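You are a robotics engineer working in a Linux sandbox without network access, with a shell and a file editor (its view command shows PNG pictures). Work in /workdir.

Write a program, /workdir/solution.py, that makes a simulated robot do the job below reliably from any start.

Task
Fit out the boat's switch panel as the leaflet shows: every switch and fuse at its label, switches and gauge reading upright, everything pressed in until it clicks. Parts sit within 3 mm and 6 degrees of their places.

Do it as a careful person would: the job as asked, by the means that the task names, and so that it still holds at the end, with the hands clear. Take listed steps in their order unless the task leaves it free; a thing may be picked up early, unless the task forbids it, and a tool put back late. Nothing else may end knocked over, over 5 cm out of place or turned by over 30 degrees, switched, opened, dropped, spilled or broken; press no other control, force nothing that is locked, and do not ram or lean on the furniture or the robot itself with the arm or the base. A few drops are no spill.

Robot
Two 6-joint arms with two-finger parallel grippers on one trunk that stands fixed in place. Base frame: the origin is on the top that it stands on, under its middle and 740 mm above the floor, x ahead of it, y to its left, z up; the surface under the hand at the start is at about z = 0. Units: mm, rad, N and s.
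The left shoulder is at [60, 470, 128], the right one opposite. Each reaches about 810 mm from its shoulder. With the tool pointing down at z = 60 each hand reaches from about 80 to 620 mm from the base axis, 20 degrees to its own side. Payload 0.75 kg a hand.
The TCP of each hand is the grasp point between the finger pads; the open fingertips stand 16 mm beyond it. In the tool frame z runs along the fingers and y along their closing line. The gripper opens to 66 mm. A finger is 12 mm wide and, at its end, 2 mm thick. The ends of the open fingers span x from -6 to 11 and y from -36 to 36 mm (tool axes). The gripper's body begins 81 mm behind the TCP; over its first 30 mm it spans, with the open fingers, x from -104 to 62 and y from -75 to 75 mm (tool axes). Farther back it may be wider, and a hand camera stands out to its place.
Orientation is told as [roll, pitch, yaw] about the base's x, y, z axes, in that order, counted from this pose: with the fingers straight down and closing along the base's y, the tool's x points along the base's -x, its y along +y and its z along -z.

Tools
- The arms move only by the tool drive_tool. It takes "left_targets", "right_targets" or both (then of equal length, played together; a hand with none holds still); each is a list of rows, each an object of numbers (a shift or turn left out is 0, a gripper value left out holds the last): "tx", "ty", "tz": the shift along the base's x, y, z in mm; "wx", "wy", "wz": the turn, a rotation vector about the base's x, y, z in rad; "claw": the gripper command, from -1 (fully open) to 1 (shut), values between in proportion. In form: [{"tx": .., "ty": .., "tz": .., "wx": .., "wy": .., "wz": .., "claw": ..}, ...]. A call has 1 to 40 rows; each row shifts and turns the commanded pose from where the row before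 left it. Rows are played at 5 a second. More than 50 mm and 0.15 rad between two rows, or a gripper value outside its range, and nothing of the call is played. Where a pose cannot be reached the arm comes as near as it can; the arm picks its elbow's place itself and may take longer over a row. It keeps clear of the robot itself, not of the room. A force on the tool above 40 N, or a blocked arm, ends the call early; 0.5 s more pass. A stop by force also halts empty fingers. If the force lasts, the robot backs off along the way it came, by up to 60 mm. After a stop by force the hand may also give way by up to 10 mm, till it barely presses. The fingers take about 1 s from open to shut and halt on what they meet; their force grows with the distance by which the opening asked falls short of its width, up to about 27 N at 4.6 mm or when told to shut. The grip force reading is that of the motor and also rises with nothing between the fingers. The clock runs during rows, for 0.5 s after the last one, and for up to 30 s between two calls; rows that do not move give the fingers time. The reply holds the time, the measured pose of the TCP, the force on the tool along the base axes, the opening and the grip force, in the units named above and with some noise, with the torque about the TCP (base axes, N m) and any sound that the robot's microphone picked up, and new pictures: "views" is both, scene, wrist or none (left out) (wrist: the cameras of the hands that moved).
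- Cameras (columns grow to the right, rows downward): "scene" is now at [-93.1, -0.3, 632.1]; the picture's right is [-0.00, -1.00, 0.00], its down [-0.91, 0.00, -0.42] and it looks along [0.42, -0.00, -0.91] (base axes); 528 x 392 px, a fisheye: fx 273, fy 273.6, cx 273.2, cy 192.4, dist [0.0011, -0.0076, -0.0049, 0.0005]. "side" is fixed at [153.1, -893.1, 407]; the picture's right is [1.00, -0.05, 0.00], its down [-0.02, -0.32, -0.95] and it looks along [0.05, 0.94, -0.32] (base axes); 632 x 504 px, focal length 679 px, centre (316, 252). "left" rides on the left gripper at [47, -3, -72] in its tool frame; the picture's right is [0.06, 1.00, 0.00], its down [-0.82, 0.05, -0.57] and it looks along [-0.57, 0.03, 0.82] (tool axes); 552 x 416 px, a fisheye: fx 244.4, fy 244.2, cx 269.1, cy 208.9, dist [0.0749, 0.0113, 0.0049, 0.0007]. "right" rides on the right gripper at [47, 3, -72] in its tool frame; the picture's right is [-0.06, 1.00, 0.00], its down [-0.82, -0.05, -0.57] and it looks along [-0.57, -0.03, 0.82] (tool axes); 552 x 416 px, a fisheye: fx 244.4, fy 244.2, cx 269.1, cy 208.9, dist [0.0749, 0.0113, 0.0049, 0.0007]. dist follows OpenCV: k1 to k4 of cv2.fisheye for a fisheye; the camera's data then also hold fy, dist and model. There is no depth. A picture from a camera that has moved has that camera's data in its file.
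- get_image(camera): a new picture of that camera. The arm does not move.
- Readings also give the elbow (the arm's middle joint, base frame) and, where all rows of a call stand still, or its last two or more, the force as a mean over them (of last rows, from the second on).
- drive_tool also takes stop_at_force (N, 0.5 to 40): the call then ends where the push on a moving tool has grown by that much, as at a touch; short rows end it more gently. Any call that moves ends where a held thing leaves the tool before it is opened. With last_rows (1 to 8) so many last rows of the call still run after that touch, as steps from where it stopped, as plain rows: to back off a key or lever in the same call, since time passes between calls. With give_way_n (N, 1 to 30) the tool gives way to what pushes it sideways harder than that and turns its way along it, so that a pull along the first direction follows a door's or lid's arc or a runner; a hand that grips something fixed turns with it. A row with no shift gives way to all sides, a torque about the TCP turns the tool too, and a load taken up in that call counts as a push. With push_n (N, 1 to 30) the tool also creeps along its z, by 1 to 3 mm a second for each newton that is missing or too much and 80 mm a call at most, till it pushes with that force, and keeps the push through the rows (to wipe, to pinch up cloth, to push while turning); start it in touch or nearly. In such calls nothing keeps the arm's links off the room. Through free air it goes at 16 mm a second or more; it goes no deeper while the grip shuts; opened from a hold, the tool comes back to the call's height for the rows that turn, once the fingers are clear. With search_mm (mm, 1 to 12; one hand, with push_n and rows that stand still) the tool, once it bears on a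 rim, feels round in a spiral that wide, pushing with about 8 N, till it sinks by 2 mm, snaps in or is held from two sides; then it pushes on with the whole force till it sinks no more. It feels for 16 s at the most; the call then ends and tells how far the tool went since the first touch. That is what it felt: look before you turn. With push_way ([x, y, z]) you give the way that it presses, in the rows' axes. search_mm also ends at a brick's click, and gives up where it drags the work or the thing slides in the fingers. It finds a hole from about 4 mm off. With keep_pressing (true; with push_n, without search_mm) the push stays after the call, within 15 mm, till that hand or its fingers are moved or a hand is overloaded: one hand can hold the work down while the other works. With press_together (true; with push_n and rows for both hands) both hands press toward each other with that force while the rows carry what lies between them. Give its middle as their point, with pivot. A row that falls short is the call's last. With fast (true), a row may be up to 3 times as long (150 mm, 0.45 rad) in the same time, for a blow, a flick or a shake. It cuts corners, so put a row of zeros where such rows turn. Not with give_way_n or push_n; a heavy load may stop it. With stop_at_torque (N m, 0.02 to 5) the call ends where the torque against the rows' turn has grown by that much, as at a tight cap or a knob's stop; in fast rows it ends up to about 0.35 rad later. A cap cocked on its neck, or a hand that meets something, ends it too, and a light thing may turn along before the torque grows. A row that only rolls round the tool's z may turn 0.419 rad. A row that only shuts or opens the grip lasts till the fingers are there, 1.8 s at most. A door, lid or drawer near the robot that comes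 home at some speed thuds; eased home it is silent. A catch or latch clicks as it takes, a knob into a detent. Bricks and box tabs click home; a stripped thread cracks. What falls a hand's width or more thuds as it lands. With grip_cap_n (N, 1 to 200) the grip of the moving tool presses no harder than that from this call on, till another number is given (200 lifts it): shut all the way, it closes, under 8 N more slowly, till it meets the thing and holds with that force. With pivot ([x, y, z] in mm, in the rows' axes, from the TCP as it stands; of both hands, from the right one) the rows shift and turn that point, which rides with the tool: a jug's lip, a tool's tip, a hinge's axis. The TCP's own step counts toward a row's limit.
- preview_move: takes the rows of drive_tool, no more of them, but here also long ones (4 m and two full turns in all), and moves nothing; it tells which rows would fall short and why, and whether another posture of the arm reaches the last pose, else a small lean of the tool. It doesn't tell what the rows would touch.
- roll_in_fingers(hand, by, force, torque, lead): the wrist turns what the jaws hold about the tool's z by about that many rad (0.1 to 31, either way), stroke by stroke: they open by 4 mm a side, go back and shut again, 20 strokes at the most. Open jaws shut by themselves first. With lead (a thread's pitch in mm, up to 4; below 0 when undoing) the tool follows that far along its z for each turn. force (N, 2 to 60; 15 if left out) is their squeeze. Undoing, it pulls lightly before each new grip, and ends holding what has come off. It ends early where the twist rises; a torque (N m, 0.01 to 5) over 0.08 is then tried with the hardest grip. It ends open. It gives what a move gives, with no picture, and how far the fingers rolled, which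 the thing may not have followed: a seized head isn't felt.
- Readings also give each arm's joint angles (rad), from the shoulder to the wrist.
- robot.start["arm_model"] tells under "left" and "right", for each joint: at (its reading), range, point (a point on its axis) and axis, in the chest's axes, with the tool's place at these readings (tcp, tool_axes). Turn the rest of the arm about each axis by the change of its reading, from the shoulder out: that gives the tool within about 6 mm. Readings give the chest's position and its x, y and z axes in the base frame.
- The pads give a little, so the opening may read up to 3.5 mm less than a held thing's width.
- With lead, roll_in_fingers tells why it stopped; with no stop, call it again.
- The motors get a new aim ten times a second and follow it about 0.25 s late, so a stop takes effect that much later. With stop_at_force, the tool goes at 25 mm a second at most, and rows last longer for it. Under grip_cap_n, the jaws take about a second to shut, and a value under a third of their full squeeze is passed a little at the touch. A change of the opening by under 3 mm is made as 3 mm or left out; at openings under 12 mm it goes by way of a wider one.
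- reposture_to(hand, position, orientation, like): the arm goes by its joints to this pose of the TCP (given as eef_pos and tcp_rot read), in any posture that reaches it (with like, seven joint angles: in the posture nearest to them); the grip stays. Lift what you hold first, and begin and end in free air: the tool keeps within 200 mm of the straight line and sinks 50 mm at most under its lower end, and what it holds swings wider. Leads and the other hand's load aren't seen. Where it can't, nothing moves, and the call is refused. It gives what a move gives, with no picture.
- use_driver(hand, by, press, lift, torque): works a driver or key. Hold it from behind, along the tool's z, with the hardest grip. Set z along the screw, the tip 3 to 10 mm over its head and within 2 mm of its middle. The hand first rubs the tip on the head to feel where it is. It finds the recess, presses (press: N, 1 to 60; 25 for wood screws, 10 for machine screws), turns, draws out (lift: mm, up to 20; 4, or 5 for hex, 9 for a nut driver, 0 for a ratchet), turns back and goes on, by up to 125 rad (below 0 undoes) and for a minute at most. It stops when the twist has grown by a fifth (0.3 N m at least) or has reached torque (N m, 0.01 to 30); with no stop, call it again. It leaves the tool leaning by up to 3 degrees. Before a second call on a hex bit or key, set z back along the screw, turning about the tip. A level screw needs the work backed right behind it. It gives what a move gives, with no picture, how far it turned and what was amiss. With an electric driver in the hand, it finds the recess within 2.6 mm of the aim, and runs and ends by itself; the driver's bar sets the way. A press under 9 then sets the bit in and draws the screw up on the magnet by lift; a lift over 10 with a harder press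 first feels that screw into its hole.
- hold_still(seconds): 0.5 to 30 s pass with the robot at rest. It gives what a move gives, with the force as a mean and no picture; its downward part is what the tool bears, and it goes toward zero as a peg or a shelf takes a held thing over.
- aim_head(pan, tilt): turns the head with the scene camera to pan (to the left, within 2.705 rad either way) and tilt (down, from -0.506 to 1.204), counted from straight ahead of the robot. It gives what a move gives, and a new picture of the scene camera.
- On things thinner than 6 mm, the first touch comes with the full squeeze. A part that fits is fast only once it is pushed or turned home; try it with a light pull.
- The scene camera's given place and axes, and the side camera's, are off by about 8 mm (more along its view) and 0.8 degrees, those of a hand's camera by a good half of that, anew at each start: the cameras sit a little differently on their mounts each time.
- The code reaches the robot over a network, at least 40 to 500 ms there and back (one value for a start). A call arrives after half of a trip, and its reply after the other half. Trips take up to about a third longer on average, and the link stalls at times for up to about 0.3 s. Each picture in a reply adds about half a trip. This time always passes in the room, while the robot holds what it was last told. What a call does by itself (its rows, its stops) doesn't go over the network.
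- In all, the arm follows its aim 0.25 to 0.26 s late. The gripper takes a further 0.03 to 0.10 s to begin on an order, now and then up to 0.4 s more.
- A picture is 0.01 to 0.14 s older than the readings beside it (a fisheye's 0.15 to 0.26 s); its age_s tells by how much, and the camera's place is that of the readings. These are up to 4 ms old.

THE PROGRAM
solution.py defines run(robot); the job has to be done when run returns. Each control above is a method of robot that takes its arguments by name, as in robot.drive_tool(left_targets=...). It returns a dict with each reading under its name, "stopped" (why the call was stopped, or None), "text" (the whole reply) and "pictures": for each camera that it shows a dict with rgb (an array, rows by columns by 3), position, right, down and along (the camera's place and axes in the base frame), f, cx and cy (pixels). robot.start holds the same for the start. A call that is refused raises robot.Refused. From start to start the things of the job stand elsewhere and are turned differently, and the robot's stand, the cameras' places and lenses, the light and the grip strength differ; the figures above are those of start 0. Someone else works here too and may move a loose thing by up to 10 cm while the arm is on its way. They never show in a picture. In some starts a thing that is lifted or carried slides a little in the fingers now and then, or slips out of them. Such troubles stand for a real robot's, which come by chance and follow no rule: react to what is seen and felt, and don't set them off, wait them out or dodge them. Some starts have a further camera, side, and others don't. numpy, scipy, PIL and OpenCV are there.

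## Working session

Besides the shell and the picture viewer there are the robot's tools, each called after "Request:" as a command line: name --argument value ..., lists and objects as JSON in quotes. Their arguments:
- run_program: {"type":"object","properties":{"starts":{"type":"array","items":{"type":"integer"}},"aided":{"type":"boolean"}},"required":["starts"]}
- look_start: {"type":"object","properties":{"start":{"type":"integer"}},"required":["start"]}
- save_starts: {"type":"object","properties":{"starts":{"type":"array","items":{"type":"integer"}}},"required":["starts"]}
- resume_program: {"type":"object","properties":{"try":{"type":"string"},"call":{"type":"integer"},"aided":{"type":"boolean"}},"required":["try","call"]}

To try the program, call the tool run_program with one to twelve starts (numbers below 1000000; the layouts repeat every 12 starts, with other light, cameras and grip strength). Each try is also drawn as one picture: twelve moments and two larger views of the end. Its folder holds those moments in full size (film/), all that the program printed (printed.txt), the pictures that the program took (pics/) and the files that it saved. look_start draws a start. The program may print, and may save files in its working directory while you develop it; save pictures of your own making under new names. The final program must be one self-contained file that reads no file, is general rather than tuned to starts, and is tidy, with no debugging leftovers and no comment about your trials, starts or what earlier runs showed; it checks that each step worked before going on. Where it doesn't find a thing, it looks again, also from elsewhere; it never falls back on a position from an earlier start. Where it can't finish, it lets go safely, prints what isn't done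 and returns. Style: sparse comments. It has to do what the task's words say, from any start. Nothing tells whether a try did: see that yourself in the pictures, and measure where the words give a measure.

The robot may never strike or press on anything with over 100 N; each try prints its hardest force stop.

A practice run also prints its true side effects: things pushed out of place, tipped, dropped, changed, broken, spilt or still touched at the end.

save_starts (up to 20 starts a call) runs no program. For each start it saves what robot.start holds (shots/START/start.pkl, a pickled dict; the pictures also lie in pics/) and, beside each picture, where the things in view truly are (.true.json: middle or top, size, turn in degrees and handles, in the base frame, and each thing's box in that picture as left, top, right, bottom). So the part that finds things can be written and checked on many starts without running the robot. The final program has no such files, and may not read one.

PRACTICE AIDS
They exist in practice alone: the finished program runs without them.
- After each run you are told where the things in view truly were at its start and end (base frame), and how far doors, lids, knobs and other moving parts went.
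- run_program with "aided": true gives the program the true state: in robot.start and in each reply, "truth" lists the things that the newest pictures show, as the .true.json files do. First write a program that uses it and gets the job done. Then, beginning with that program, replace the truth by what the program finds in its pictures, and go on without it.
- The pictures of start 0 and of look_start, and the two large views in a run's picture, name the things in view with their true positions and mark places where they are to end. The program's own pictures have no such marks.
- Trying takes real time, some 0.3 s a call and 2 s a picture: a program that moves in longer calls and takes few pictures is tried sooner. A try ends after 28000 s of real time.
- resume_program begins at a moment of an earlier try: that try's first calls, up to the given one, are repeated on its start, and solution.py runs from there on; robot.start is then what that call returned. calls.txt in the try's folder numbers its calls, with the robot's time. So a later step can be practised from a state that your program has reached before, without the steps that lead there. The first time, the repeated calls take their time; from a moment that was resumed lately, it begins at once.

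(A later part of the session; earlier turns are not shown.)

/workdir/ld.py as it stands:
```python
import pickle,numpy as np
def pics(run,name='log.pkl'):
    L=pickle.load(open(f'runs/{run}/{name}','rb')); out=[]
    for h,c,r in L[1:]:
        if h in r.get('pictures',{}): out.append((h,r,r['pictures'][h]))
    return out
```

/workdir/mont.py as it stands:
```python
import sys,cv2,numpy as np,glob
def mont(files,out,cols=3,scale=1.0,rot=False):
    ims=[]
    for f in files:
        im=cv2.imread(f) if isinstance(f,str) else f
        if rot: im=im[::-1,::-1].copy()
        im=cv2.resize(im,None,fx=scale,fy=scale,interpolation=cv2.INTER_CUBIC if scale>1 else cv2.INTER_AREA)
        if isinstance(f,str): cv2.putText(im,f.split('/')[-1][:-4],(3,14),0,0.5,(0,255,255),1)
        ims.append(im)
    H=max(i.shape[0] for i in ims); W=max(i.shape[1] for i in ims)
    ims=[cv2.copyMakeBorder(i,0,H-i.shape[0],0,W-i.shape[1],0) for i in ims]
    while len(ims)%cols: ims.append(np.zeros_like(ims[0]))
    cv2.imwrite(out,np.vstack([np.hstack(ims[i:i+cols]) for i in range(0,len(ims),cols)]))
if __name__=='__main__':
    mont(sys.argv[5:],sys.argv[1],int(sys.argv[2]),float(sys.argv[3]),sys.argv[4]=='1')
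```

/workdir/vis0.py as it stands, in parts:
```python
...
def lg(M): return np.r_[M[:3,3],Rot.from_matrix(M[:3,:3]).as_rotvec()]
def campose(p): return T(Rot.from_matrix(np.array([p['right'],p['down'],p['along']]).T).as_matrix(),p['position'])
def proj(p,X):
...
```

View /workdir/v/a.png

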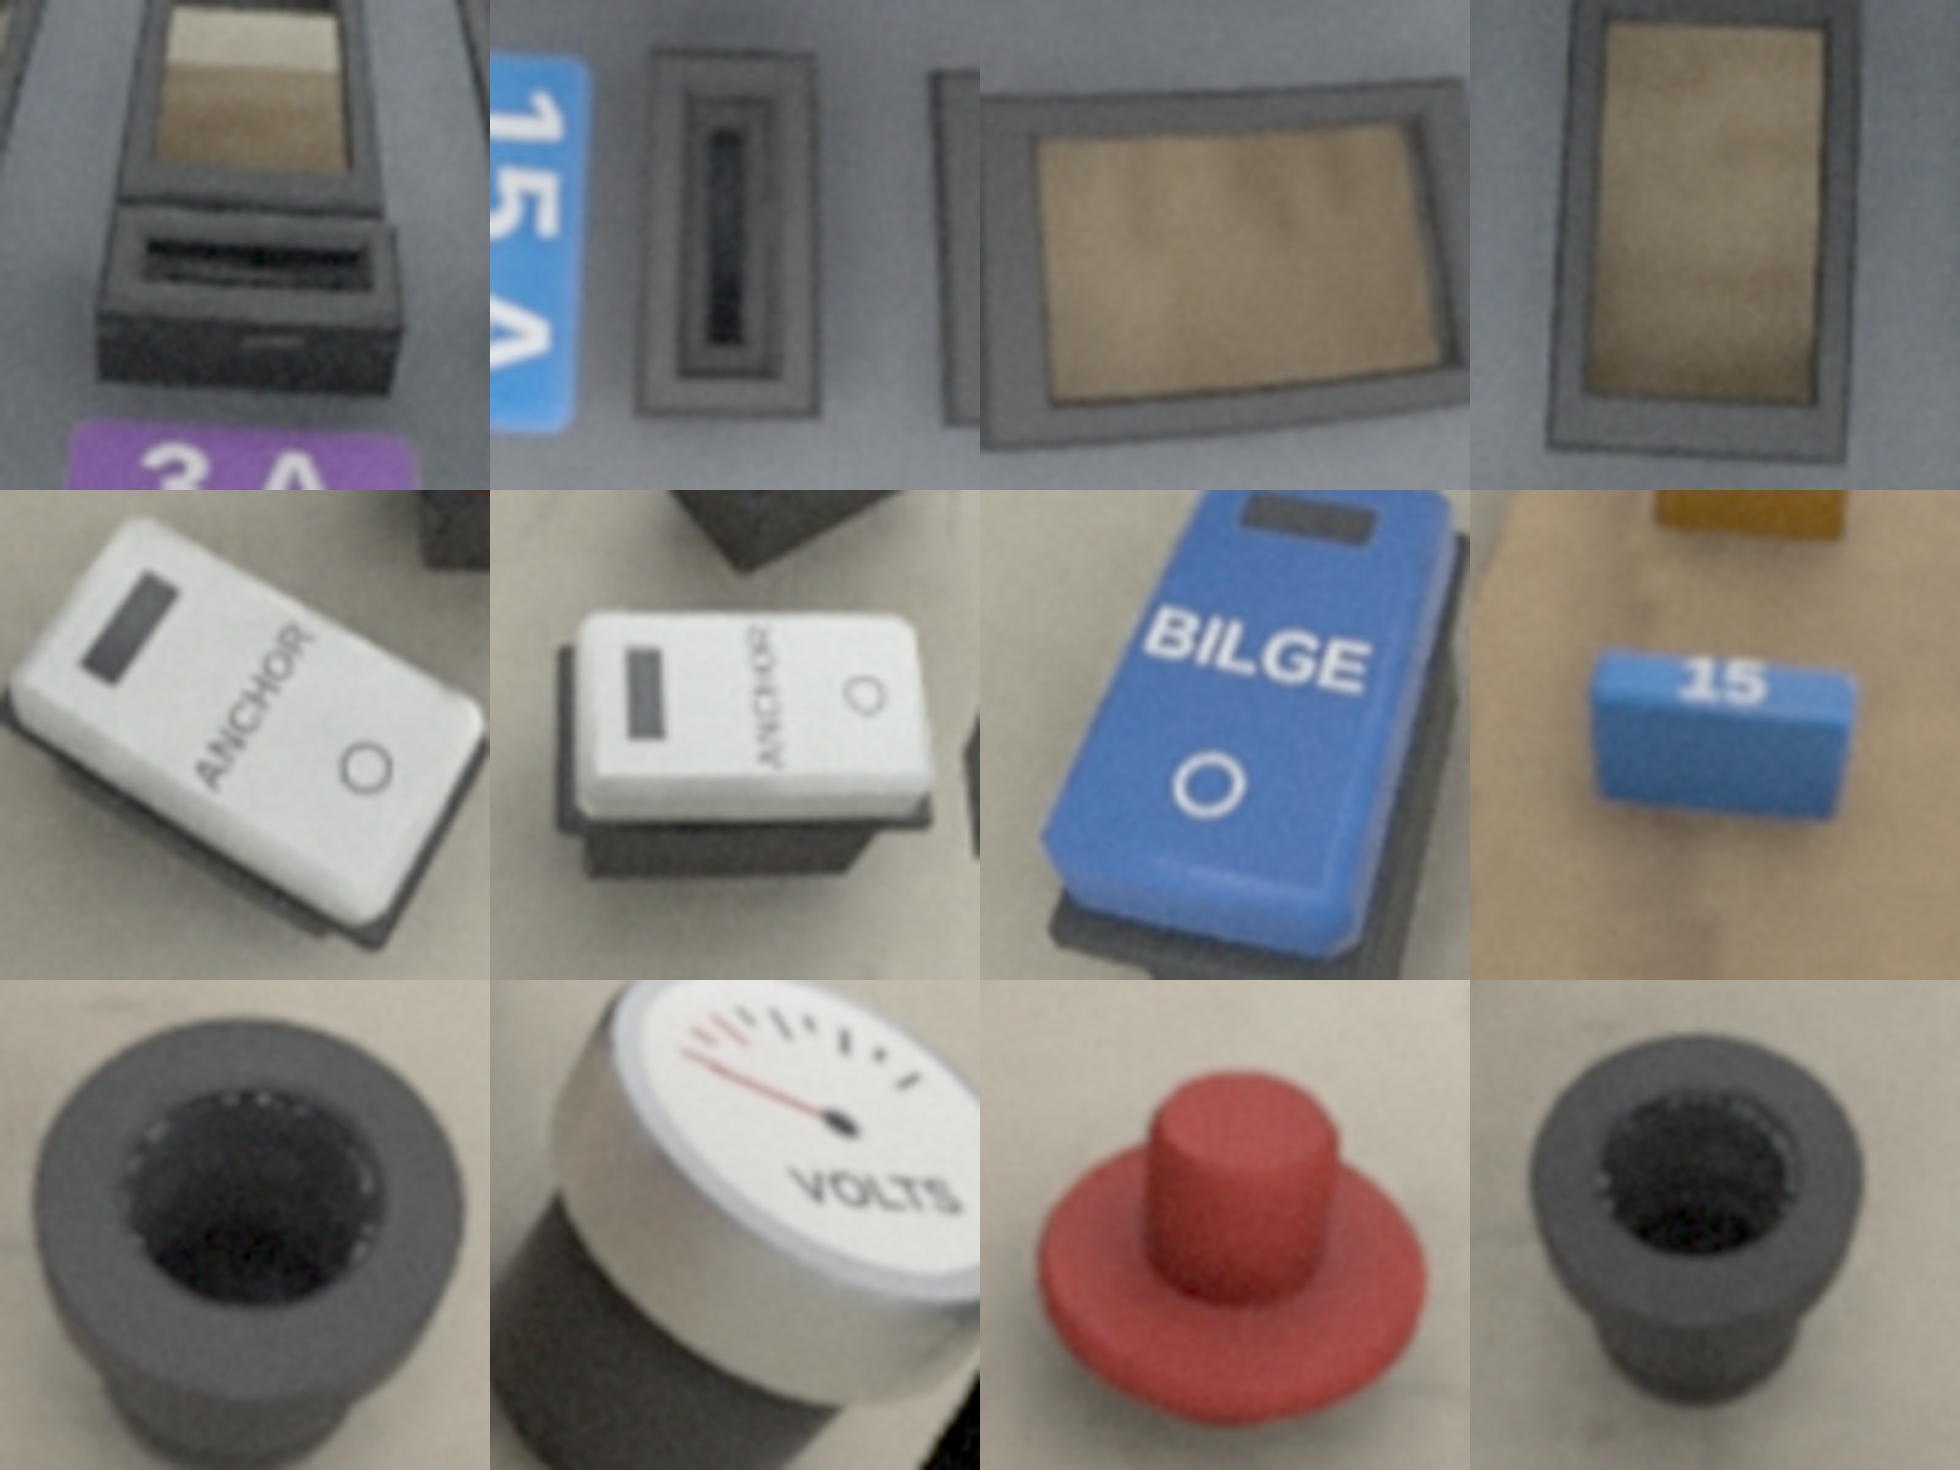

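```bash
cd /workdir; mkdir -p src; cat > src/a_geom.py <<'EOF'
"""Fits out the boat's switch panel: switches, then fuses, then gauge, outlet and dust cap."""
import itertools

import cv2
import numpy as np
from scipy.ndimage import convolve1d, gaussian_filter1d
from scipy.optimize import least_squares
from scipy.spatial.transform import Rotation

PI = np.pi
HANDS = ("left", "right")


# ---------------------------------------------------------------- poses (4 x 4, mm and rad)

def frame(rot=None, pos=(0, 0, 0)):
    m = np.eye(4)
    if rot is not None:
        m[:3, :3] = rot
    m[:3, 3] = pos
    return m


def shift(x=0.0, y=0.0, z=0.0):
    return frame(None, (x, y, z))


def turn(x=0.0, y=0.0, z=0.0):
    return frame(cv2.Rodrigues(np.array([x, y, z], float))[0])


def flat(x, y, yaw, z=0.0):
    return shift(x, y, z) @ turn(z=yaw)


def pose_of(v):
    return shift(*v[:3]) @ turn(*v[3:])


def vector_of(m):
    return np.r_[m[:3, 3], Rotation.from_matrix(m[:3, :3]).as_rotvec()]


def inverse(m):
    return frame(m[:3, :3].T, -m[:3, :3].T @ m[:3, 3])


def apply(m, points):
    return np.asarray(points, float) @ m[:3, :3].T + m[:3, 3]


def yaw_of(m):
    return np.arctan2(m[1, 0] - m[0, 1], m[0, 0] + m[1, 1])


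def tilt_of(m):
    return np.arccos(np.clip(m[2, 2], -1, 1))


def wrap(angle, period=2 * PI):
    return (angle + period / 2) % period - period / 2


def unit(v):
    return v / (np.linalg.norm(v, axis=-1, keepdims=True) + 1e-12)


def adjoint(m):
    """Takes a small motion given in the frame m to the frame that m is given in."""
    rot, (x, y, z) = m[:3, :3], m[:3, 3]
    return np.block([[rot, np.array([[0, -z, y], [z, 0, -x], [-y, x, 0]]) @ rot], [np.zeros((3, 3)), rot]])


def spread(*sigmas):
    return np.diag(np.square(sigmas))

EOF
cat > src/b_vision.py <<'EOF'

# ---------------------------------------------------------------- pictures and solid models

class Picture:
    def __init__(self, data):
        self.rgb = np.ascontiguousarray(data["rgb"])
        self.image = self.rgb.astype(np.float32)
        axes = np.array([data["right"], data["down"], data["along"]]).T
        self.pose = frame(Rotation.from_matrix(axes).as_matrix(), data["position"])
        self.focal = np.array([data["f"], data.get("fy", data["f"])])
        self.centre = np.array([data["cx"], data["cy"]])
        self.size = np.array(self.rgb.shape[1::-1])
        self.angles = np.linspace(0, 1.45, 2000)
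        if data.get("model") == "fisheye":
            self.radii = self.angles * np.polyval([*data["dist"][::-1], 1], self.angles ** 2)
        else:
            self.radii = np.tan(self.angles)

    def project(self, p):
        r = np.hypot(p[..., 0], p[..., 1]) + 1e-9
        radius = np.interp(np.arctan2(r, p[..., 2]), self.angles, self.radii, right=9.0)
        return p[..., :2] * (radius / r)[..., None] * self.focal + self.centre

    def rays(self, pixels):
        xy = (np.asarray(pixels, float) - self.centre) / self.focal
        r = np.hypot(xy[..., 0], xy[..., 1])[..., None] + 1e-9
        angle = np.interp(r, self.radii, self.angles)
        return np.concatenate([np.sin(angle) * xy / r, np.cos(angle)], -1)

    def shows(self, pixels, margin=4):
        within = np.all((pixels > margin) & (pixels < self.size - 1 - margin), -1)
        return within & (np.linalg.norm(pixels - self.size / 2, axis=-1) < 0.53 * self.size[0] - margin)

    def sample(self, pixels):
        p = pixels.astype(np.float32)
        return cv2.remap(self.image, p[..., 0], p[..., 1], cv2.INTER_CUBIC, borderMode=cv2.BORDER_REPLICATE)


class Solid:
    """A convex body between two outlines, less its holes. Only bodies with a weight are tracked."""

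    def __init__(self, low, high, colour, side=None, holes=(), weight=1.0):
        n = len(low)
        self.corners = np.vstack([low, high])
        self.middle = self.corners.mean(0)
        self.radius = np.linalg.norm(self.corners - self.middle, axis=1).max()
        after = np.roll(np.arange(n), -1)
        normals = [np.cross(low[n // 3] - low[0], low[2 * n // 3] - low[0]),
                   np.cross(high[n // 3] - high[0], high[2 * n // 3] - high[0]),
                   *np.cross(high[after] - low, high - low[after])]
        anchors = np.vstack([low[0], high[0], (low + high[after]) / 2])
        self.normals = unit(np.array(normals))
        self.normals *= np.sign(np.sum(self.normals * (anchors - self.middle), 1))[:, None]
        self.offsets = np.sum(self.normals * anchors, 1)
        self.colours = np.array([colour, colour] + [colour if side is None else side] * n, float)
        self.holes, self.weight = holes, weight
        i = np.arange(n)
        self.edges = np.vstack([np.c_[i, after, 0 * i, i + 2], np.c_[i + n, after + n, 0 * i + 1, i + 2],
                                np.c_[after, after + n, i + 2, after + 2]])
        self.smooth = np.sum(self.normals[self.edges[:, 2]] * self.normals[self.edges[:, 3]], 1) > 0.7

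    def span(self, eye, rays):
        slope = rays @ self.normals.T
        t = (self.offsets - self.normals @ eye) / np.where(np.abs(slope) < 1e-9, 1e-9, slope)
        front, back = np.where(slope < -1e-9, t, -1e9), np.where(slope < -1e-9, 1e9, t)
        return front.max(1), back.min(1), front.argmax(1), back.argmin(1)

    def cast(self, eye, rays, up):
        near, far, face, _ = self.span(eye, rays)
        colour, normal = self.colours[face], self.normals[face]
        for hole in self.holes:
            enter, leave, _, wall = hole.span(eye, rays)
            inside = (enter <= near + 1e-3) & (near < leave)
            near[inside], colour[inside] = leave[inside], hole.colours[wall[inside]]
            normal[inside] = -hole.normals[wall[inside]]
        near[(near >= far) | (near < 0)] = np.inf
        return near, colour * (0.62 + 0.38 * np.clip(normal @ up, -0.3, 1))[:, None]

    def outline(self, eye, spacing, hole=False):
        """Points on the edges that can show from the eye, and the edges' directions."""
        facing = (self.normals @ eye > self.offsets)[self.edges[:, 2:]]
        chosen = np.where(self.smooth, facing[:, 0] != facing[:, 1], hole | facing.any(1))
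        a, b = self.corners[self.edges[chosen, 0]], self.corners[self.edges[chosen, 1]]
        length = np.linalg.norm(b - a, axis=1)
        at = np.arange(spacing / 2, length.sum(), spacing)
        k = np.searchsorted(np.cumsum(length), at)
        part = (at - (np.cumsum(length) - length)[k]) / length[k]
        return a[k] + part[:, None] * (b - a)[k], unit(b - a)[k]


def oblong(x, y, z, at=(0, 0), corner=0.0):
    if corner:
        angles = (np.arange(4)[:, None] + np.linspace(0, 1, 4)).ravel() * PI / 2
        signs = np.repeat([[1, 1], [-1, 1], [-1, -1], [1, -1]], 4, 0)
        xy = signs * (x / 2 - corner, y / 2 - corner) + corner * np.c_[np.cos(angles), np.sin(angles)]
    else:
        xy = np.array([[1, 1], [-1, 1], [-1, -1], [1, -1]]) * (x / 2, y / 2)
    return np.c_[xy + at, np.full(len(xy), z)]


def circle(diameter, z, at=(0, 0), n=32):
    angles = np.arange(n) * 2 * PI / n
    radius = diameter / 2 * (1 + PI ** 2 / (3 * n * n))
    return np.c_[at[0] + radius * np.cos(angles), at[1] + radius * np.sin(angles), np.full(n, z)]


def box(x, y, z0, z1, colour, at=(0, 0), corner=0.0, **more):
    return Solid(oblong(x, y, z0, at, corner), oblong(x, y, z1, at, corner), colour, **more)


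def disc(diameter, z0, z1, colour, at=(0, 0), n=32, **more):
    return Solid(circle(diameter, z0, at, n), circle(diameter, z1, at, n), colour, **more)


def render(scene, rays, up, ground):
    """Depth, colour and number of the model that each ray meets. Poses are in the camera's frame."""
    depth, owner = np.full(len(rays), np.inf), np.full(len(rays), -1)
    colour = np.tile(np.asarray(ground, float), (len(rays), 1))
    for number, (solids, pose) in enumerate(scene):
        eye, local = inverse(pose)[:3, 3], rays @ pose[:3, :3]
        for solid in solids:
            to = solid.middle - eye
            reach = to @ to - solid.radius ** 2
            near = np.flatnonzero(local @ to > np.sqrt(reach)) if reach > 0 else np.arange(len(rays))
            if len(near):
                t, c = solid.cast(eye, local[near], up @ pose[:3, :3])
                first = t < depth[near]
                depth[near[first]], colour[near[first]], owner[near[first]] = t[first], c[first], number
    return depth, colour, owner


class Edges:
    """Compares the picture with the model's expected look across each of its visible edges."""

    def __init__(self, picture, solids, pose, others, up, ground, reach, spacing=7.0):
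        eye, scene = inverse(pose)[:3, 3], [(solids, pose), *others]
        found = [(np.zeros((0, 3)), np.zeros((0, 3)), np.zeros(0))]
        for solid in solids:
            for body in (solid, *solid.holes):
                if body.weight:
                    step = spacing * max(np.linalg.norm(body.middle - eye), 60) / picture.focal[0]
                    points, ways = body.outline(eye, step, body is not solid)
                    found.append((points, ways, np.full(len(points), body.weight)))
        points, ways, weight = (np.concatenate(x) for x in zip(*found))
        seen = apply(pose, points)
        keep = picture.shows(picture.project(seen), 6)
        keep[keep] = render(scene, unit(seen[keep]), up, ground)[0] > np.linalg.norm(seen[keep], axis=1) - 0.6
        points, ways, weight = points[keep], ways[keep], weight[keep]
        self.picture, self.points, self.weight = picture, points, weight
        if len(points) == 0:
            return
        pixels = picture.project(apply(pose, points))
        along = unit(picture.project(apply(pose, points + 0.1 * ways)) - pixels)
        across = along[:, ::-1] * (1, -1)

        def line(half):
            return pixels[:, None] + np.arange(-half + 0.25, half, 0.5)[:, None] * across[:, None]

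        colours = render(scene, picture.rays(line(6)).reshape(-1, 3), up, ground)[1].reshape(len(points), -1, 3)
        middle = np.linalg.norm(colours[:, 12] - colours[:, 11], axis=1)
        model = np.diff(gaussian_filter1d(colours, 2.4, 1, mode="nearest"), axis=1)[:, 4:-4]
        real = sum(picture.sample(line(reach + 4) + k * along[:, None]) for k in (-1.5, 0, 1.5)) / 3
        real = np.diff(gaussian_filter1d(real, 1.0, 1, mode="nearest"), axis=1)
        window = np.exp(-0.5 * (np.arange(-7, 8) / 3.6) ** 2)
        windows = np.lib.stride_tricks.sliding_window_view(real, 15, axis=1)
        overlap = np.einsum("nsck,nkc,k->ns", windows, model, window)
        energy = convolve1d(np.sum(real ** 2, 2), window, axis=1)[:, 7:-7]
        expected = np.sum(model ** 2, 2) @ window
        score = overlap / np.sqrt((energy + 0.15 * expected[:, None] + 8) * (expected[:, None] + 1e-6))
        score *= np.minimum(1, 1.6 * np.sqrt((expected[:, None] + 8) / (energy + 8))) ** 0.5
        keep = middle > 18
        self.points, self.pixels, self.across = points[keep], pixels[keep], across[keep]
        self.weight = (weight * np.minimum(1, middle / 90))[keep]
        self.score, self.overlap, self.reach = score[keep], overlap[keep], reach

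    def offsets(self, pose):
        return np.sum((self.picture.project(apply(pose, self.points)) - self.pixels) * self.across, 1)

    def match(self, pose, width):
        """For each edge point: how far off the nearest good match lies, and how good it is."""
        now, steps = self.offsets(pose), np.arange(-self.reach, self.reach + 0.25, 0.5)
        peak = np.zeros(self.score.shape, bool)
        peak[:, 1:-1] = (self.overlap[:, 1:-1] >= self.overlap[:, 2:]) & (self.overlap[:, 1:-1] > self.overlap[:, :-2])
        good = peak * np.clip((self.score - 0.4) / 0.4, 0, 1)
        k = np.clip((good / (1 + ((steps - now[:, None]) / width) ** 2)).argmax(1), 1, len(steps) - 2)
        rows = np.arange(len(k))
        a, b, c = (self.overlap[rows, k + j] for j in (-1, 0, 1))
        return steps[k] + 0.25 * np.clip((c - a) / (2 * b - a - c + 1e-9), -1, 1) - now, good[rows, k]


class Fit:
    """A model's pose in the camera's frame, from a guess and its covariance (in the model's frame)."""

    def __init__(self, picture, solids, guess, covariance, others=(), up=None, ground=(165, 160, 140),
                 reaches=(8, 4, 3), start=None):
        up = guess[:3, 2] if up is None else up
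        prior = np.linalg.inv(covariance)
        self.pose, self.quality, self.support = guess if start is None else start, 0.0, 0.0
        self.information = np.zeros((6, 6))
        for reach in reaches:
            edges = Edges(picture, solids, self.pose, others, up, ground, reach, 4.0 + reach * 0.6)
            if len(edges.points) < 5:
                self.quality = self.support = 0.0
                return
            base = edges.offsets(self.pose)
            slopes = np.array([(edges.offsets(self.pose @ pose_of(d)) - base) / d.sum()
                               for d in np.diag([0.05] * 3 + [0.001] * 3)]).T
            for width in np.geomspace(reach * 0.6, max(0.7, reach * 0.2), 5):
                error, good = edges.match(self.pose, width)
                weight = edges.weight * good / (1 + (error / width) ** 2) ** 2
                self.information = (slopes.T * weight) @ slopes / max(width, 0.8) ** 2
                pull = (slopes.T * weight) @ error / max(width, 0.8) ** 2
                pull += prior @ vector_of(inverse(self.pose) @ guess)
                self.pose = self.pose @ pose_of(np.linalg.solve(self.information + prior, pull))
        error, good = edges.match(self.pose, 1.0)
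        self.edges, self.error, self.weight = edges, error, weight
        self.support = np.sum(edges.weight * good * (np.abs(error) < 1.2))
        self.quality = self.support / edges.weight.sum()
        self.covariance = np.linalg.inv(self.information + prior)

EOF
cat > dev.py <<'EOF'
import glob,pickle,sys,json
import numpy as np
np.set_printoptions(precision=2,suppress=True,linewidth=200)
for f in sorted(glob.glob('/workdir/src/[a-y]_*.py')): exec(compile(open(f).read(),f,'exec'))
from mont import mont
from ld import pics
def draw(pic,fit=None,k=2,crop=None,g=0.7,pts=None):
    im=(255*(pic.rgb[...,::-1]/255.)**g).astype(np.uint8); im=cv2.resize(im,None,fx=k,fy=k,interpolation=cv2.INTER_CUBIC)
    for f in (fit if isinstance(fit,list) else [fit]):
        if f is None or not hasattr(f,'edges'): continue
        px=pic.project(apply(f.pose,f.edges.points))
        for p,w,w0 in zip(px,f.weight,f.edges.weight):
            cv2.circle(im,tuple(np.round(((p+.5)*k-.5)*16).astype(int)),20,(0,255,0) if w>0.3*w0 else (0,0,255),-1,cv2.LINE_AA,4)
    if pts is not None:
        for p in pts: cv2.circle(im,tuple(np.round(((p+.5)*k-.5)*16).astype(int)),20,(255,255,0),-1,cv2.LINE_AA,4)
    if crop is not None:
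        (x,y),w=np.round(np.array(crop[:2])*k).astype(int),int(crop[2]*k)
        x=np.clip(x,0,im.shape[1]); y=np.clip(y,0,im.shape[0])
        im=cv2.copyMakeBorder(im,w,w,w,w,0)[y:y+2*w,x:x+2*w]
    return im[::-1,::-1].copy()
def synth(pic,scene,up,ground=(165,160,140)):
    px=np.stack(np.meshgrid(np.arange(pic.size[0]),np.arange(pic.size[1])),-1)
    return np.clip(render(scene,pic.rays(px).reshape(-1,3),up,ground)[1],0,255).reshape(*px.shape[:2],3).astype(np.uint8)
def sample_ids(build,D,fit):
    """how each edge point moves with the dimensions: returns dict name -> (n,3) derivative"""
    def bodies(S): return [b for s in S for b in (s,*s.holes)]
    B=bodies(build(D)); P=fit.edges.points
    A=np.vstack([b.corners[b.edges[:,0]] for b in B]); Bb=np.vstack([b.corners[b.edges[:,1]] for b in B])
    ok=np.concatenate([np.full(len(b.edges),b.weight>0) for b in B])
    d=Bb-A; t=np.clip(np.einsum('nec,ec->ne',P[:,None]-A,d)/(np.sum(d*d,1)+1e-12),0,1)
    dist=np.linalg.norm(P[:,None]-A-t[...,None]*d,axis=2)+(~ok)*9; e=dist.argmin(1); t=t[np.arange(len(P)),e]
    return e,t
def edge_table(S):
    B=[b for s in S for b in (s,*s.holes)]
    return np.vstack([b.corners[b.edges[:,0]] for b in B]),np.vstack([b.corners[b.edges[:,1]] for b in B])
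def bundle(build,D,free,views,iters=4,sig=3.0,verbose=True,reaches=(4,3)):
    """views: list of dict(pic,pose,cov,guess,others,up); updates D and poses"""
    for it in range(iters):
        S=build(D); A0,B0=edge_table(S); dT={}
        for n in free:
            A1,B1=edge_table(build({**D,n:D[n]+0.02})); dT[n]=((A1-A0)/0.02,(B1-B0)/0.02)
        H=np.eye(len(free))/sig**2; g=np.zeros(len(free)); Q=[]; R=[]
        for v in views:
            f=Fit(v['pic'],S,v.get('guess',v['pose']),v['cov'],v.get('others',()),v.get('up'),reaches=reaches,start=v['pose'],**({'ground':v['ground']} if 'ground' in v else {})); v['pose']=f.pose; v['fit']=f; Q.append(f.quality)
            if not hasattr(f,'edges'): continue
            E=f.edges; e,t=sample_ids(build,D,f); base=E.offsets(f.pose)
            Jp=np.array([(E.offsets(f.pose@pose_of(d))-base)/d.sum() for d in np.diag([0.05]*3+[0.001]*3)]).T
            Jd=[]
            for n in free:
                dp=dT[n][0][e]*(1-t[:,None])+dT[n][1][e]*t[:,None]
                Jd.append((np.sum((E.picture.project(apply(f.pose,E.points+0.02*dp))-E.pixels)*E.across,1)-base)/0.02)
            Jd=np.array(Jd).T; err,good=E.match(f.pose,1.0); w=E.weight*good/(1+(err/1.2)**2)**2/0.64
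            pr=np.linalg.inv(v['cov']); Hpp=(Jp.T*w)@Jp+pr; Hpd=(Jp.T*w)@Jd; gp=(Jp.T*w)@err+pr@vector_of(inverse(f.pose)@v.get('guess',v['pose']))
            H+=(Jd.T*w)@Jd-Hpd.T@np.linalg.solve(Hpp,Hpd); g+=(Jd.T*w)@err-Hpd.T@np.linalg.solve(Hpp,gp)
            R.append(np.sqrt(np.sum(w*err**2)/(w.sum()+1e-9)))
        dx=np.linalg.solve(H,g)
        for n,x in zip(free,dx): D[n]+=x
        if verbose: print(it,'q',np.round(np.mean(Q),3),'rms',np.round(np.mean(R),3),'step',np.abs(dx).max().round(2))
    sd=np.sqrt(np.diag(np.linalg.inv(H)))
    if verbose: print(' '.join(f'{n}={D[n]:.2f}({s:.2f})' for n,s in zip(free,sd)))
    return D
EOF
cat > m_panel.py <<'EOF'
from dev import *
SL,BK,WD=(88,95,108),(52,52,54),(135,108,72)
LAB=[(215,135,45),(140,90,175),(190,65,65),(205,180,60),(75,135,215)]
D=dict(W=290,H=117,top=48,th=3,x0=-115,pitch=42,sy=11,fw=29,fl=48,fh=1.5,hw=21.5,hl=37,fy=-31,bw=27,bl=13,bh=10,pw=20,pl=6,pd=1.5,sw=16,sl=2.4,ly=-49,lw=29,ll=13,lx=0,rx=106,gy=30,oy=-28,rd=29,scx=139,scy=52,scd=6,sch=2,ww=296,wl=117)
def build(D):
    g=type('G',(),D); z=0; S=[]; holes=[]
    for i in range(5):
        x=g.x0+g.pitch*i
        h=box(g.hw,g.hl,-g.th,g.fh,(40,40,42),(x,g.sy)); holes.append(box(g.hw,g.hl,-g.th-1,1,(40,40,42),(x,g.sy),weight=0))
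        S.append(box(g.fw,g.fl,0,g.fh,(62,63,66),(x,g.sy),side=(35,35,35),holes=[h]))
        S.append(box(g.bw,g.bl,0,g.bh,(60,60,62),(x,g.fy),side=(35,35,35),holes=[box(g.pw,g.pl,g.bh-g.pd,g.bh,(52,52,54),(x,g.fy),side=(30,30,30)),box(g.sw,g.sl,1,g.bh-g.pd,(10,10,10),(x,g.fy))]))
        S.append(box(g.lw,g.ll,-0.02,0.02,LAB[i],(x+g.lx,g.ly),corner=2))
        S.append(box(18,7,0,0.04,(70,55,30) if i in(0,3) else (215,205,215),(x,g.ly),weight=0))
    for y in (g.gy,g.oy): holes.append(disc(g.rd,-g.th,0,(70,75,85),(g.rx,y)))
    S.append(box(g.W,g.H,-g.th,0,SL,holes=holes))
    for a in(-1,1):
        for b in(-1,1): S.append(disc(g.scd,0,g.sch,(170,175,180),(a*g.scx,b*g.scy),n=12,weight=0.3))
        S.append(box(14,g.wl,-g.top+6,-g.th,(170,135,90),(a*(g.ww/2-7),0),weight=0.3))
    S.append(box(320,122,-g.top,-g.top+6,(125,100,68),weight=0))
    return S
def fingermask(h):
    return []
if __name__=='__main__':
    P=pics('006_start0'); V=[]
    for i in list(range(10))+list(range(24,35)):
        pic=Picture(P[i][2]); G=flat(208.5,-48,np.radians(-89.5),48) if P[i][0]=='left' else flat(222,-52,np.radians(-96),48)
        g=inverse(pic.pose)@G; best=None
        for dx,dy in [(0,0),(5,0),(-5,0),(0,5),(0,-5),(0,-10)]:
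            f=Fit(pic,build(D),g@shift(dx,dy),spread(10,10,10,.05,.05,.05),reaches=(14,8,4))
            if best is None or f.support>best.support: best=f
        print(i,round(best.quality,2),vector_of(pic.pose@best.pose)*[1,1,1,57,57,57])
        V.append(dict(pic=pic,pose=best.pose,cov=spread(10,10,10,.05,.05,.05),i=i,h=P[i][0],r=P[i][1]))
    bundle(build,D,[n for n in D if n not in('pitch','top','wl')],V,6)
    pickle.dump((D,[(v['i'],v['pose']) for v in V]),open('panel0.pkl','wb'))
    mont([draw(V[k]['pic'],V[k]['fit'],1.8) for k in (2,6,10,20)],'v/a.png',2)
EOF
time python3 m_panel.py
```

```text
0 0.63 [208.17 -48.63  51.95  -1.96   0.23 -89.48]
1 0.57 [210.13 -48.25  51.38  -1.49  -0.36 -88.83]
2 0.57 [209.4  -46.11  45.44  -1.6    0.19 -89.03]
3 0.59 [210.63 -48.12  48.91  -0.84  -0.1  -88.82]
4 0.5 [215.94 -47.34  44.48  -2.48   0.24 -88.36]
5 0.53 [208.34 -45.62  48.53  -1.05  -0.77 -89.11]
6 0.53 [209.82 -43.8   47.81  -1.73   0.36 -89.17]
7 0.61 [210.16 -44.04  49.69  -1.7   -0.04 -89.17]
8 0.62 [211.27 -47.95  47.82  -0.57  -0.72 -88.88]
9 0.68 [209.9  -47.68  48.44  -0.67  -0.46 -88.85]
24 0.65 [221.75 -47.94  46.89  -1.57  -0.24 -95.09]
25 0.43 [224.08 -51.76  46.73  -2.51  -1.95 -94.67]
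26 0.46 [221.33 -54.97  48.16   0.14   0.54 -95.85]
27 0.54 [215.04 -51.94  49.02  -1.04   0.31 -95.5 ]
28 0.31 [228.31 -57.06  49.34   0.68   2.53 -95.54]
29 0.38 [227.43 -48.06  48.91   0.08   0.13 -95.9 ]
30 0.63 [230.74 -43.52  48.89  -0.14   1.27 -95.93]
31 0.62 [234.57 -43.05  47.43  -0.88   0.43 -95.87]
32 0.62 [220.08 -48.76  48.68   0.64  -1.41 -96.18]
33 0.62 [217.01 -47.97  49.45   0.37   0.17 -95.54]
34 0.7 [220.89 -47.5   48.13  -0.06   0.62 -95.7 ]
0 q 0.557 rms 0.489 step 1.34
1 q 0.626 rms 0.355 step 0.62
2 q 0.636 rms 0.324 step 0.25
3 q 0.635 rms 0.317 step 0.2
4 q 0.637 rms 0.318 step 0.22
5 q 0.638 rms 0.319 step 0.21
W=291.81(0.12) H=119.10(0.05) th=2.80(0.05) x0=-113.39(0.06) sy=10.25(0.03) fw=29.02(0.02) fl=48.99(0.04) fh=1.31(0.03) hw=21.77(0.04) hl=37.91(0.06) fy=-31.78(0.03) bw=26.95(0.04) bl=12.92(0.03) bh=10.08(0.04) pw=20.21(0.08) pl=6.14(0.04) pd=3.05(0.05) sw=16.16(0.11) sl=2.35(0.04) ly=-49.30(0.03) lw=30.22(0.04) ll=13.28(0.02) lx=0.05(0.02) rx=106.62(0.07) gy=28.91(0.07) oy=-28.99(0.06) rd=28.65(0.07) scx=137.83(0.20) scy=51.67(0.15) scd=4.29(0.22) sch=2.28(0.27) ww=296.53(0.19)
real	1m14.116s
user	2m16.374s
sys	0m4.082s
```

View /workdir/v/a.png

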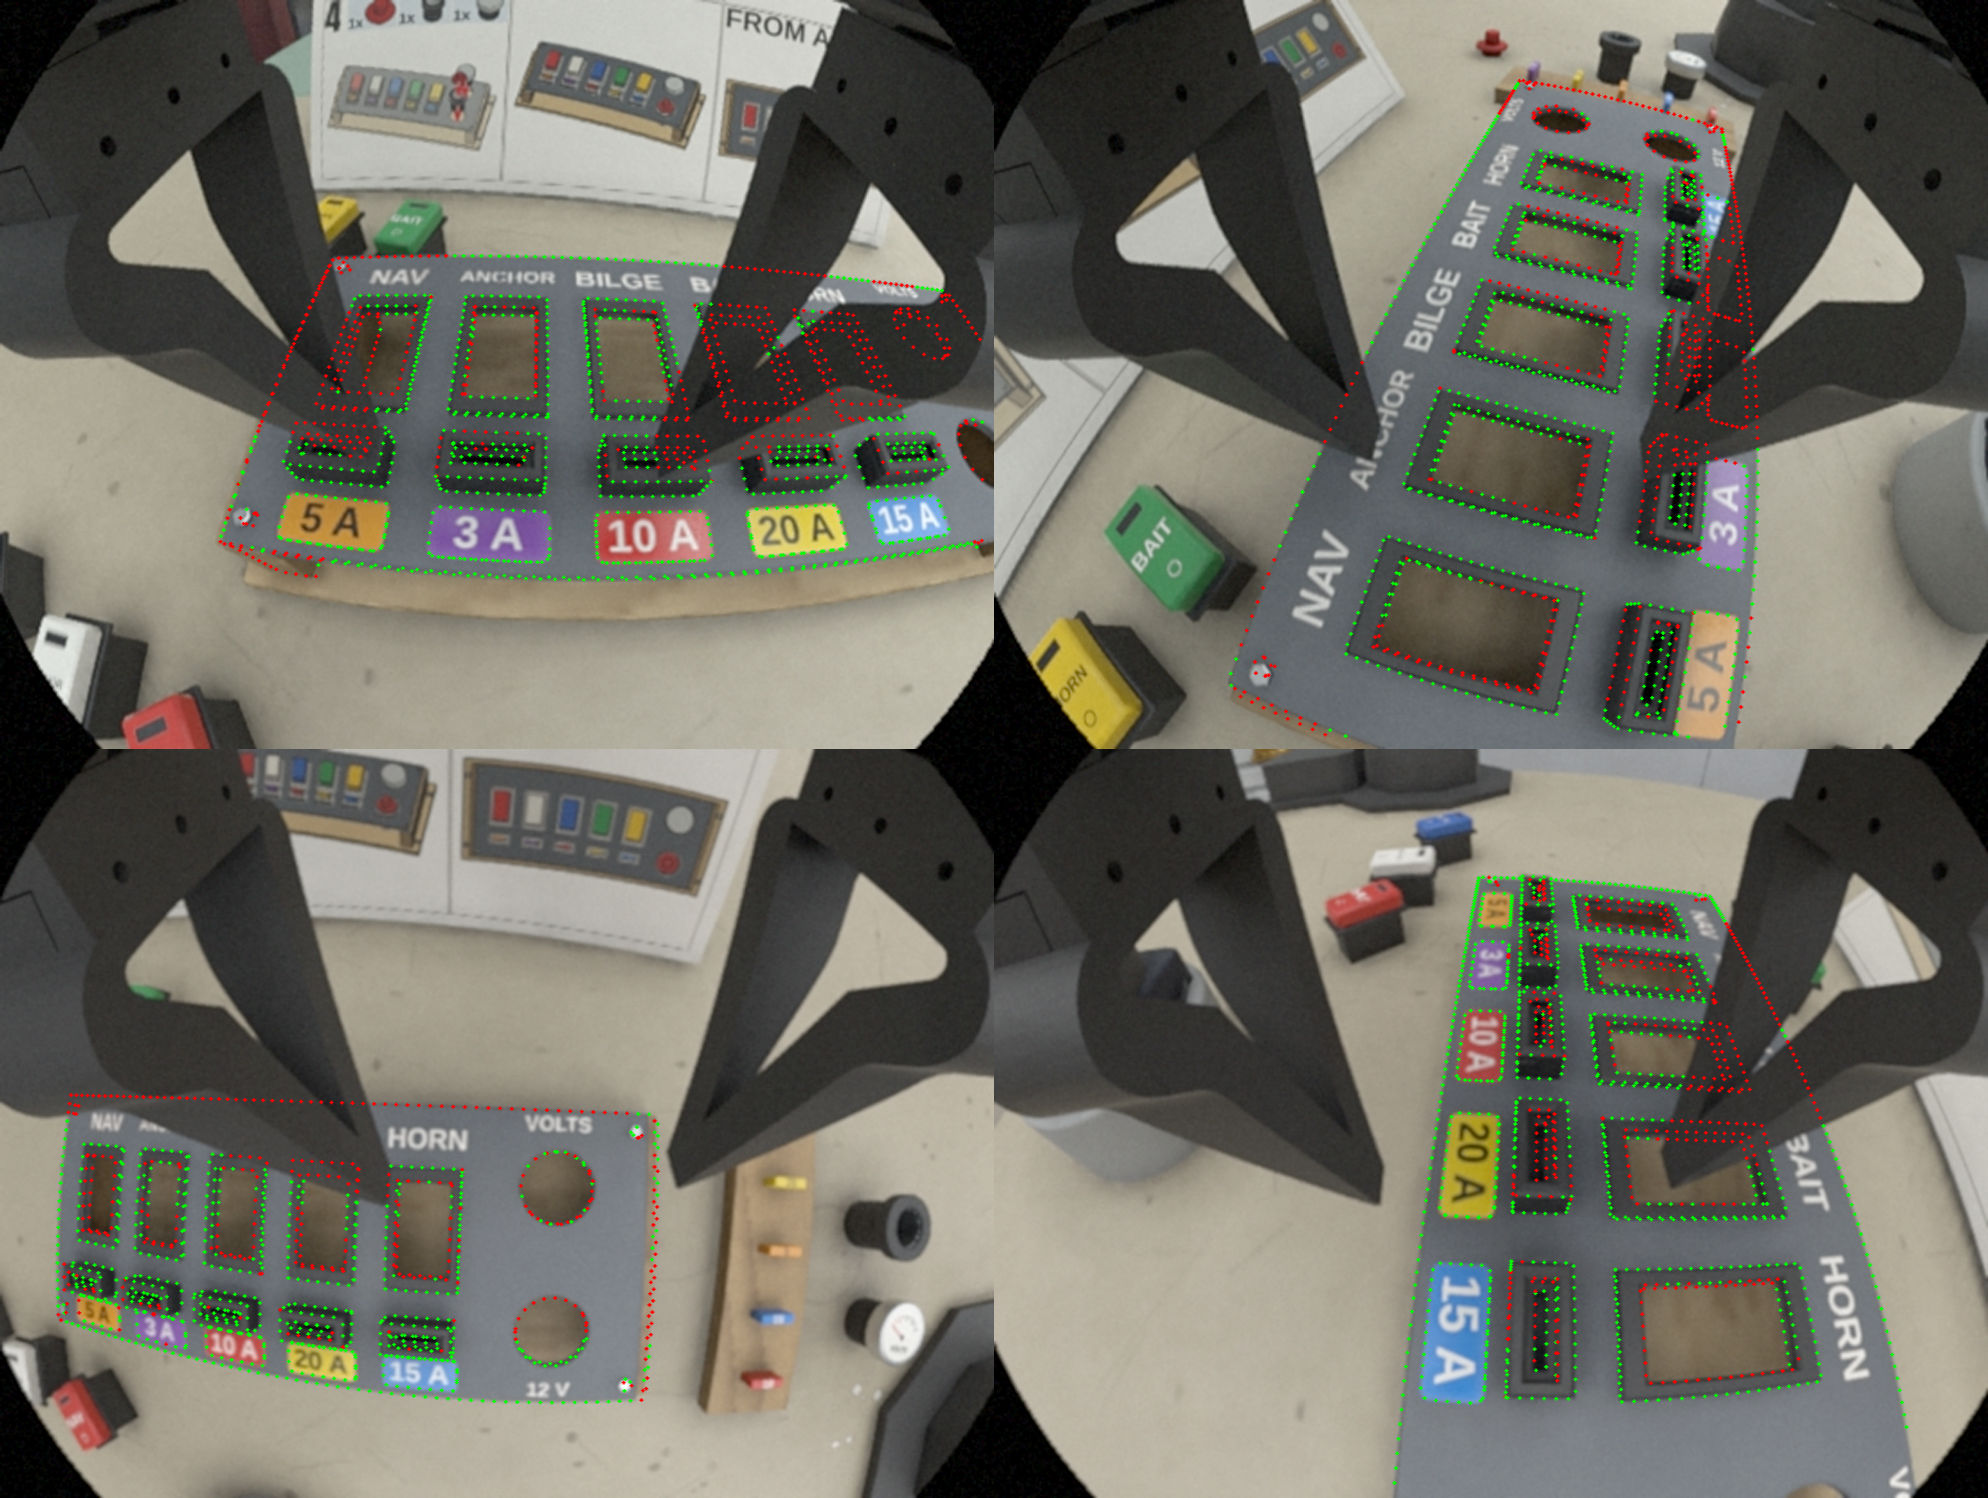

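```bash
cd /workdir; export OMP_NUM_THREADS=1; python3 -c "
from ld import *; from mont import mont; import cv2
P=pics('006_start0'); print([P[i][1]['left_grip_width'] for i in range(17,24)],[P[i][1]['right_grip_width'] for i in range(47,50)])
ims=[]
for i,(x0,x1) in ((17,(270,552)),(20,(270,552)),(17,(0,282)),(20,(0,282))):
    im=P[i][2]['rgb'][130:,x0:x1,::-1]; im=np.clip(255*(im/110.)**0.8,0,255).astype(np.uint8); im=cv2.resize(im,None,fx=3,fy=3,interpolation=cv2.INTER_CUBIC)
    for x in range(0,552,20):
        if x0<=x<x1: cv2.line(im,((x-x0)*3+1,0),((x-x0)*3+1,900),(255,200,0),1); cv2.putText(im,str(x),((x-x0)*3+3,12),0,0.45,(0,0,255),1)
    for y in range(140,416,20): cv2.line(im,(0,(y-130)*3+1),(900,(y-130)*3+1),(255,200,0),1); cv2.putText(im,str(y),(2,(y-130)*3-2),0,0.45,(0,0,255),1)
    ims.append(im)
mont(ims,'v/a.png',2)
"
```

```text
[65.7, 49.8, 32.7, 23.9, 16.7, 7.6, 0.0] [66.1, 33.1, 0.0]
```

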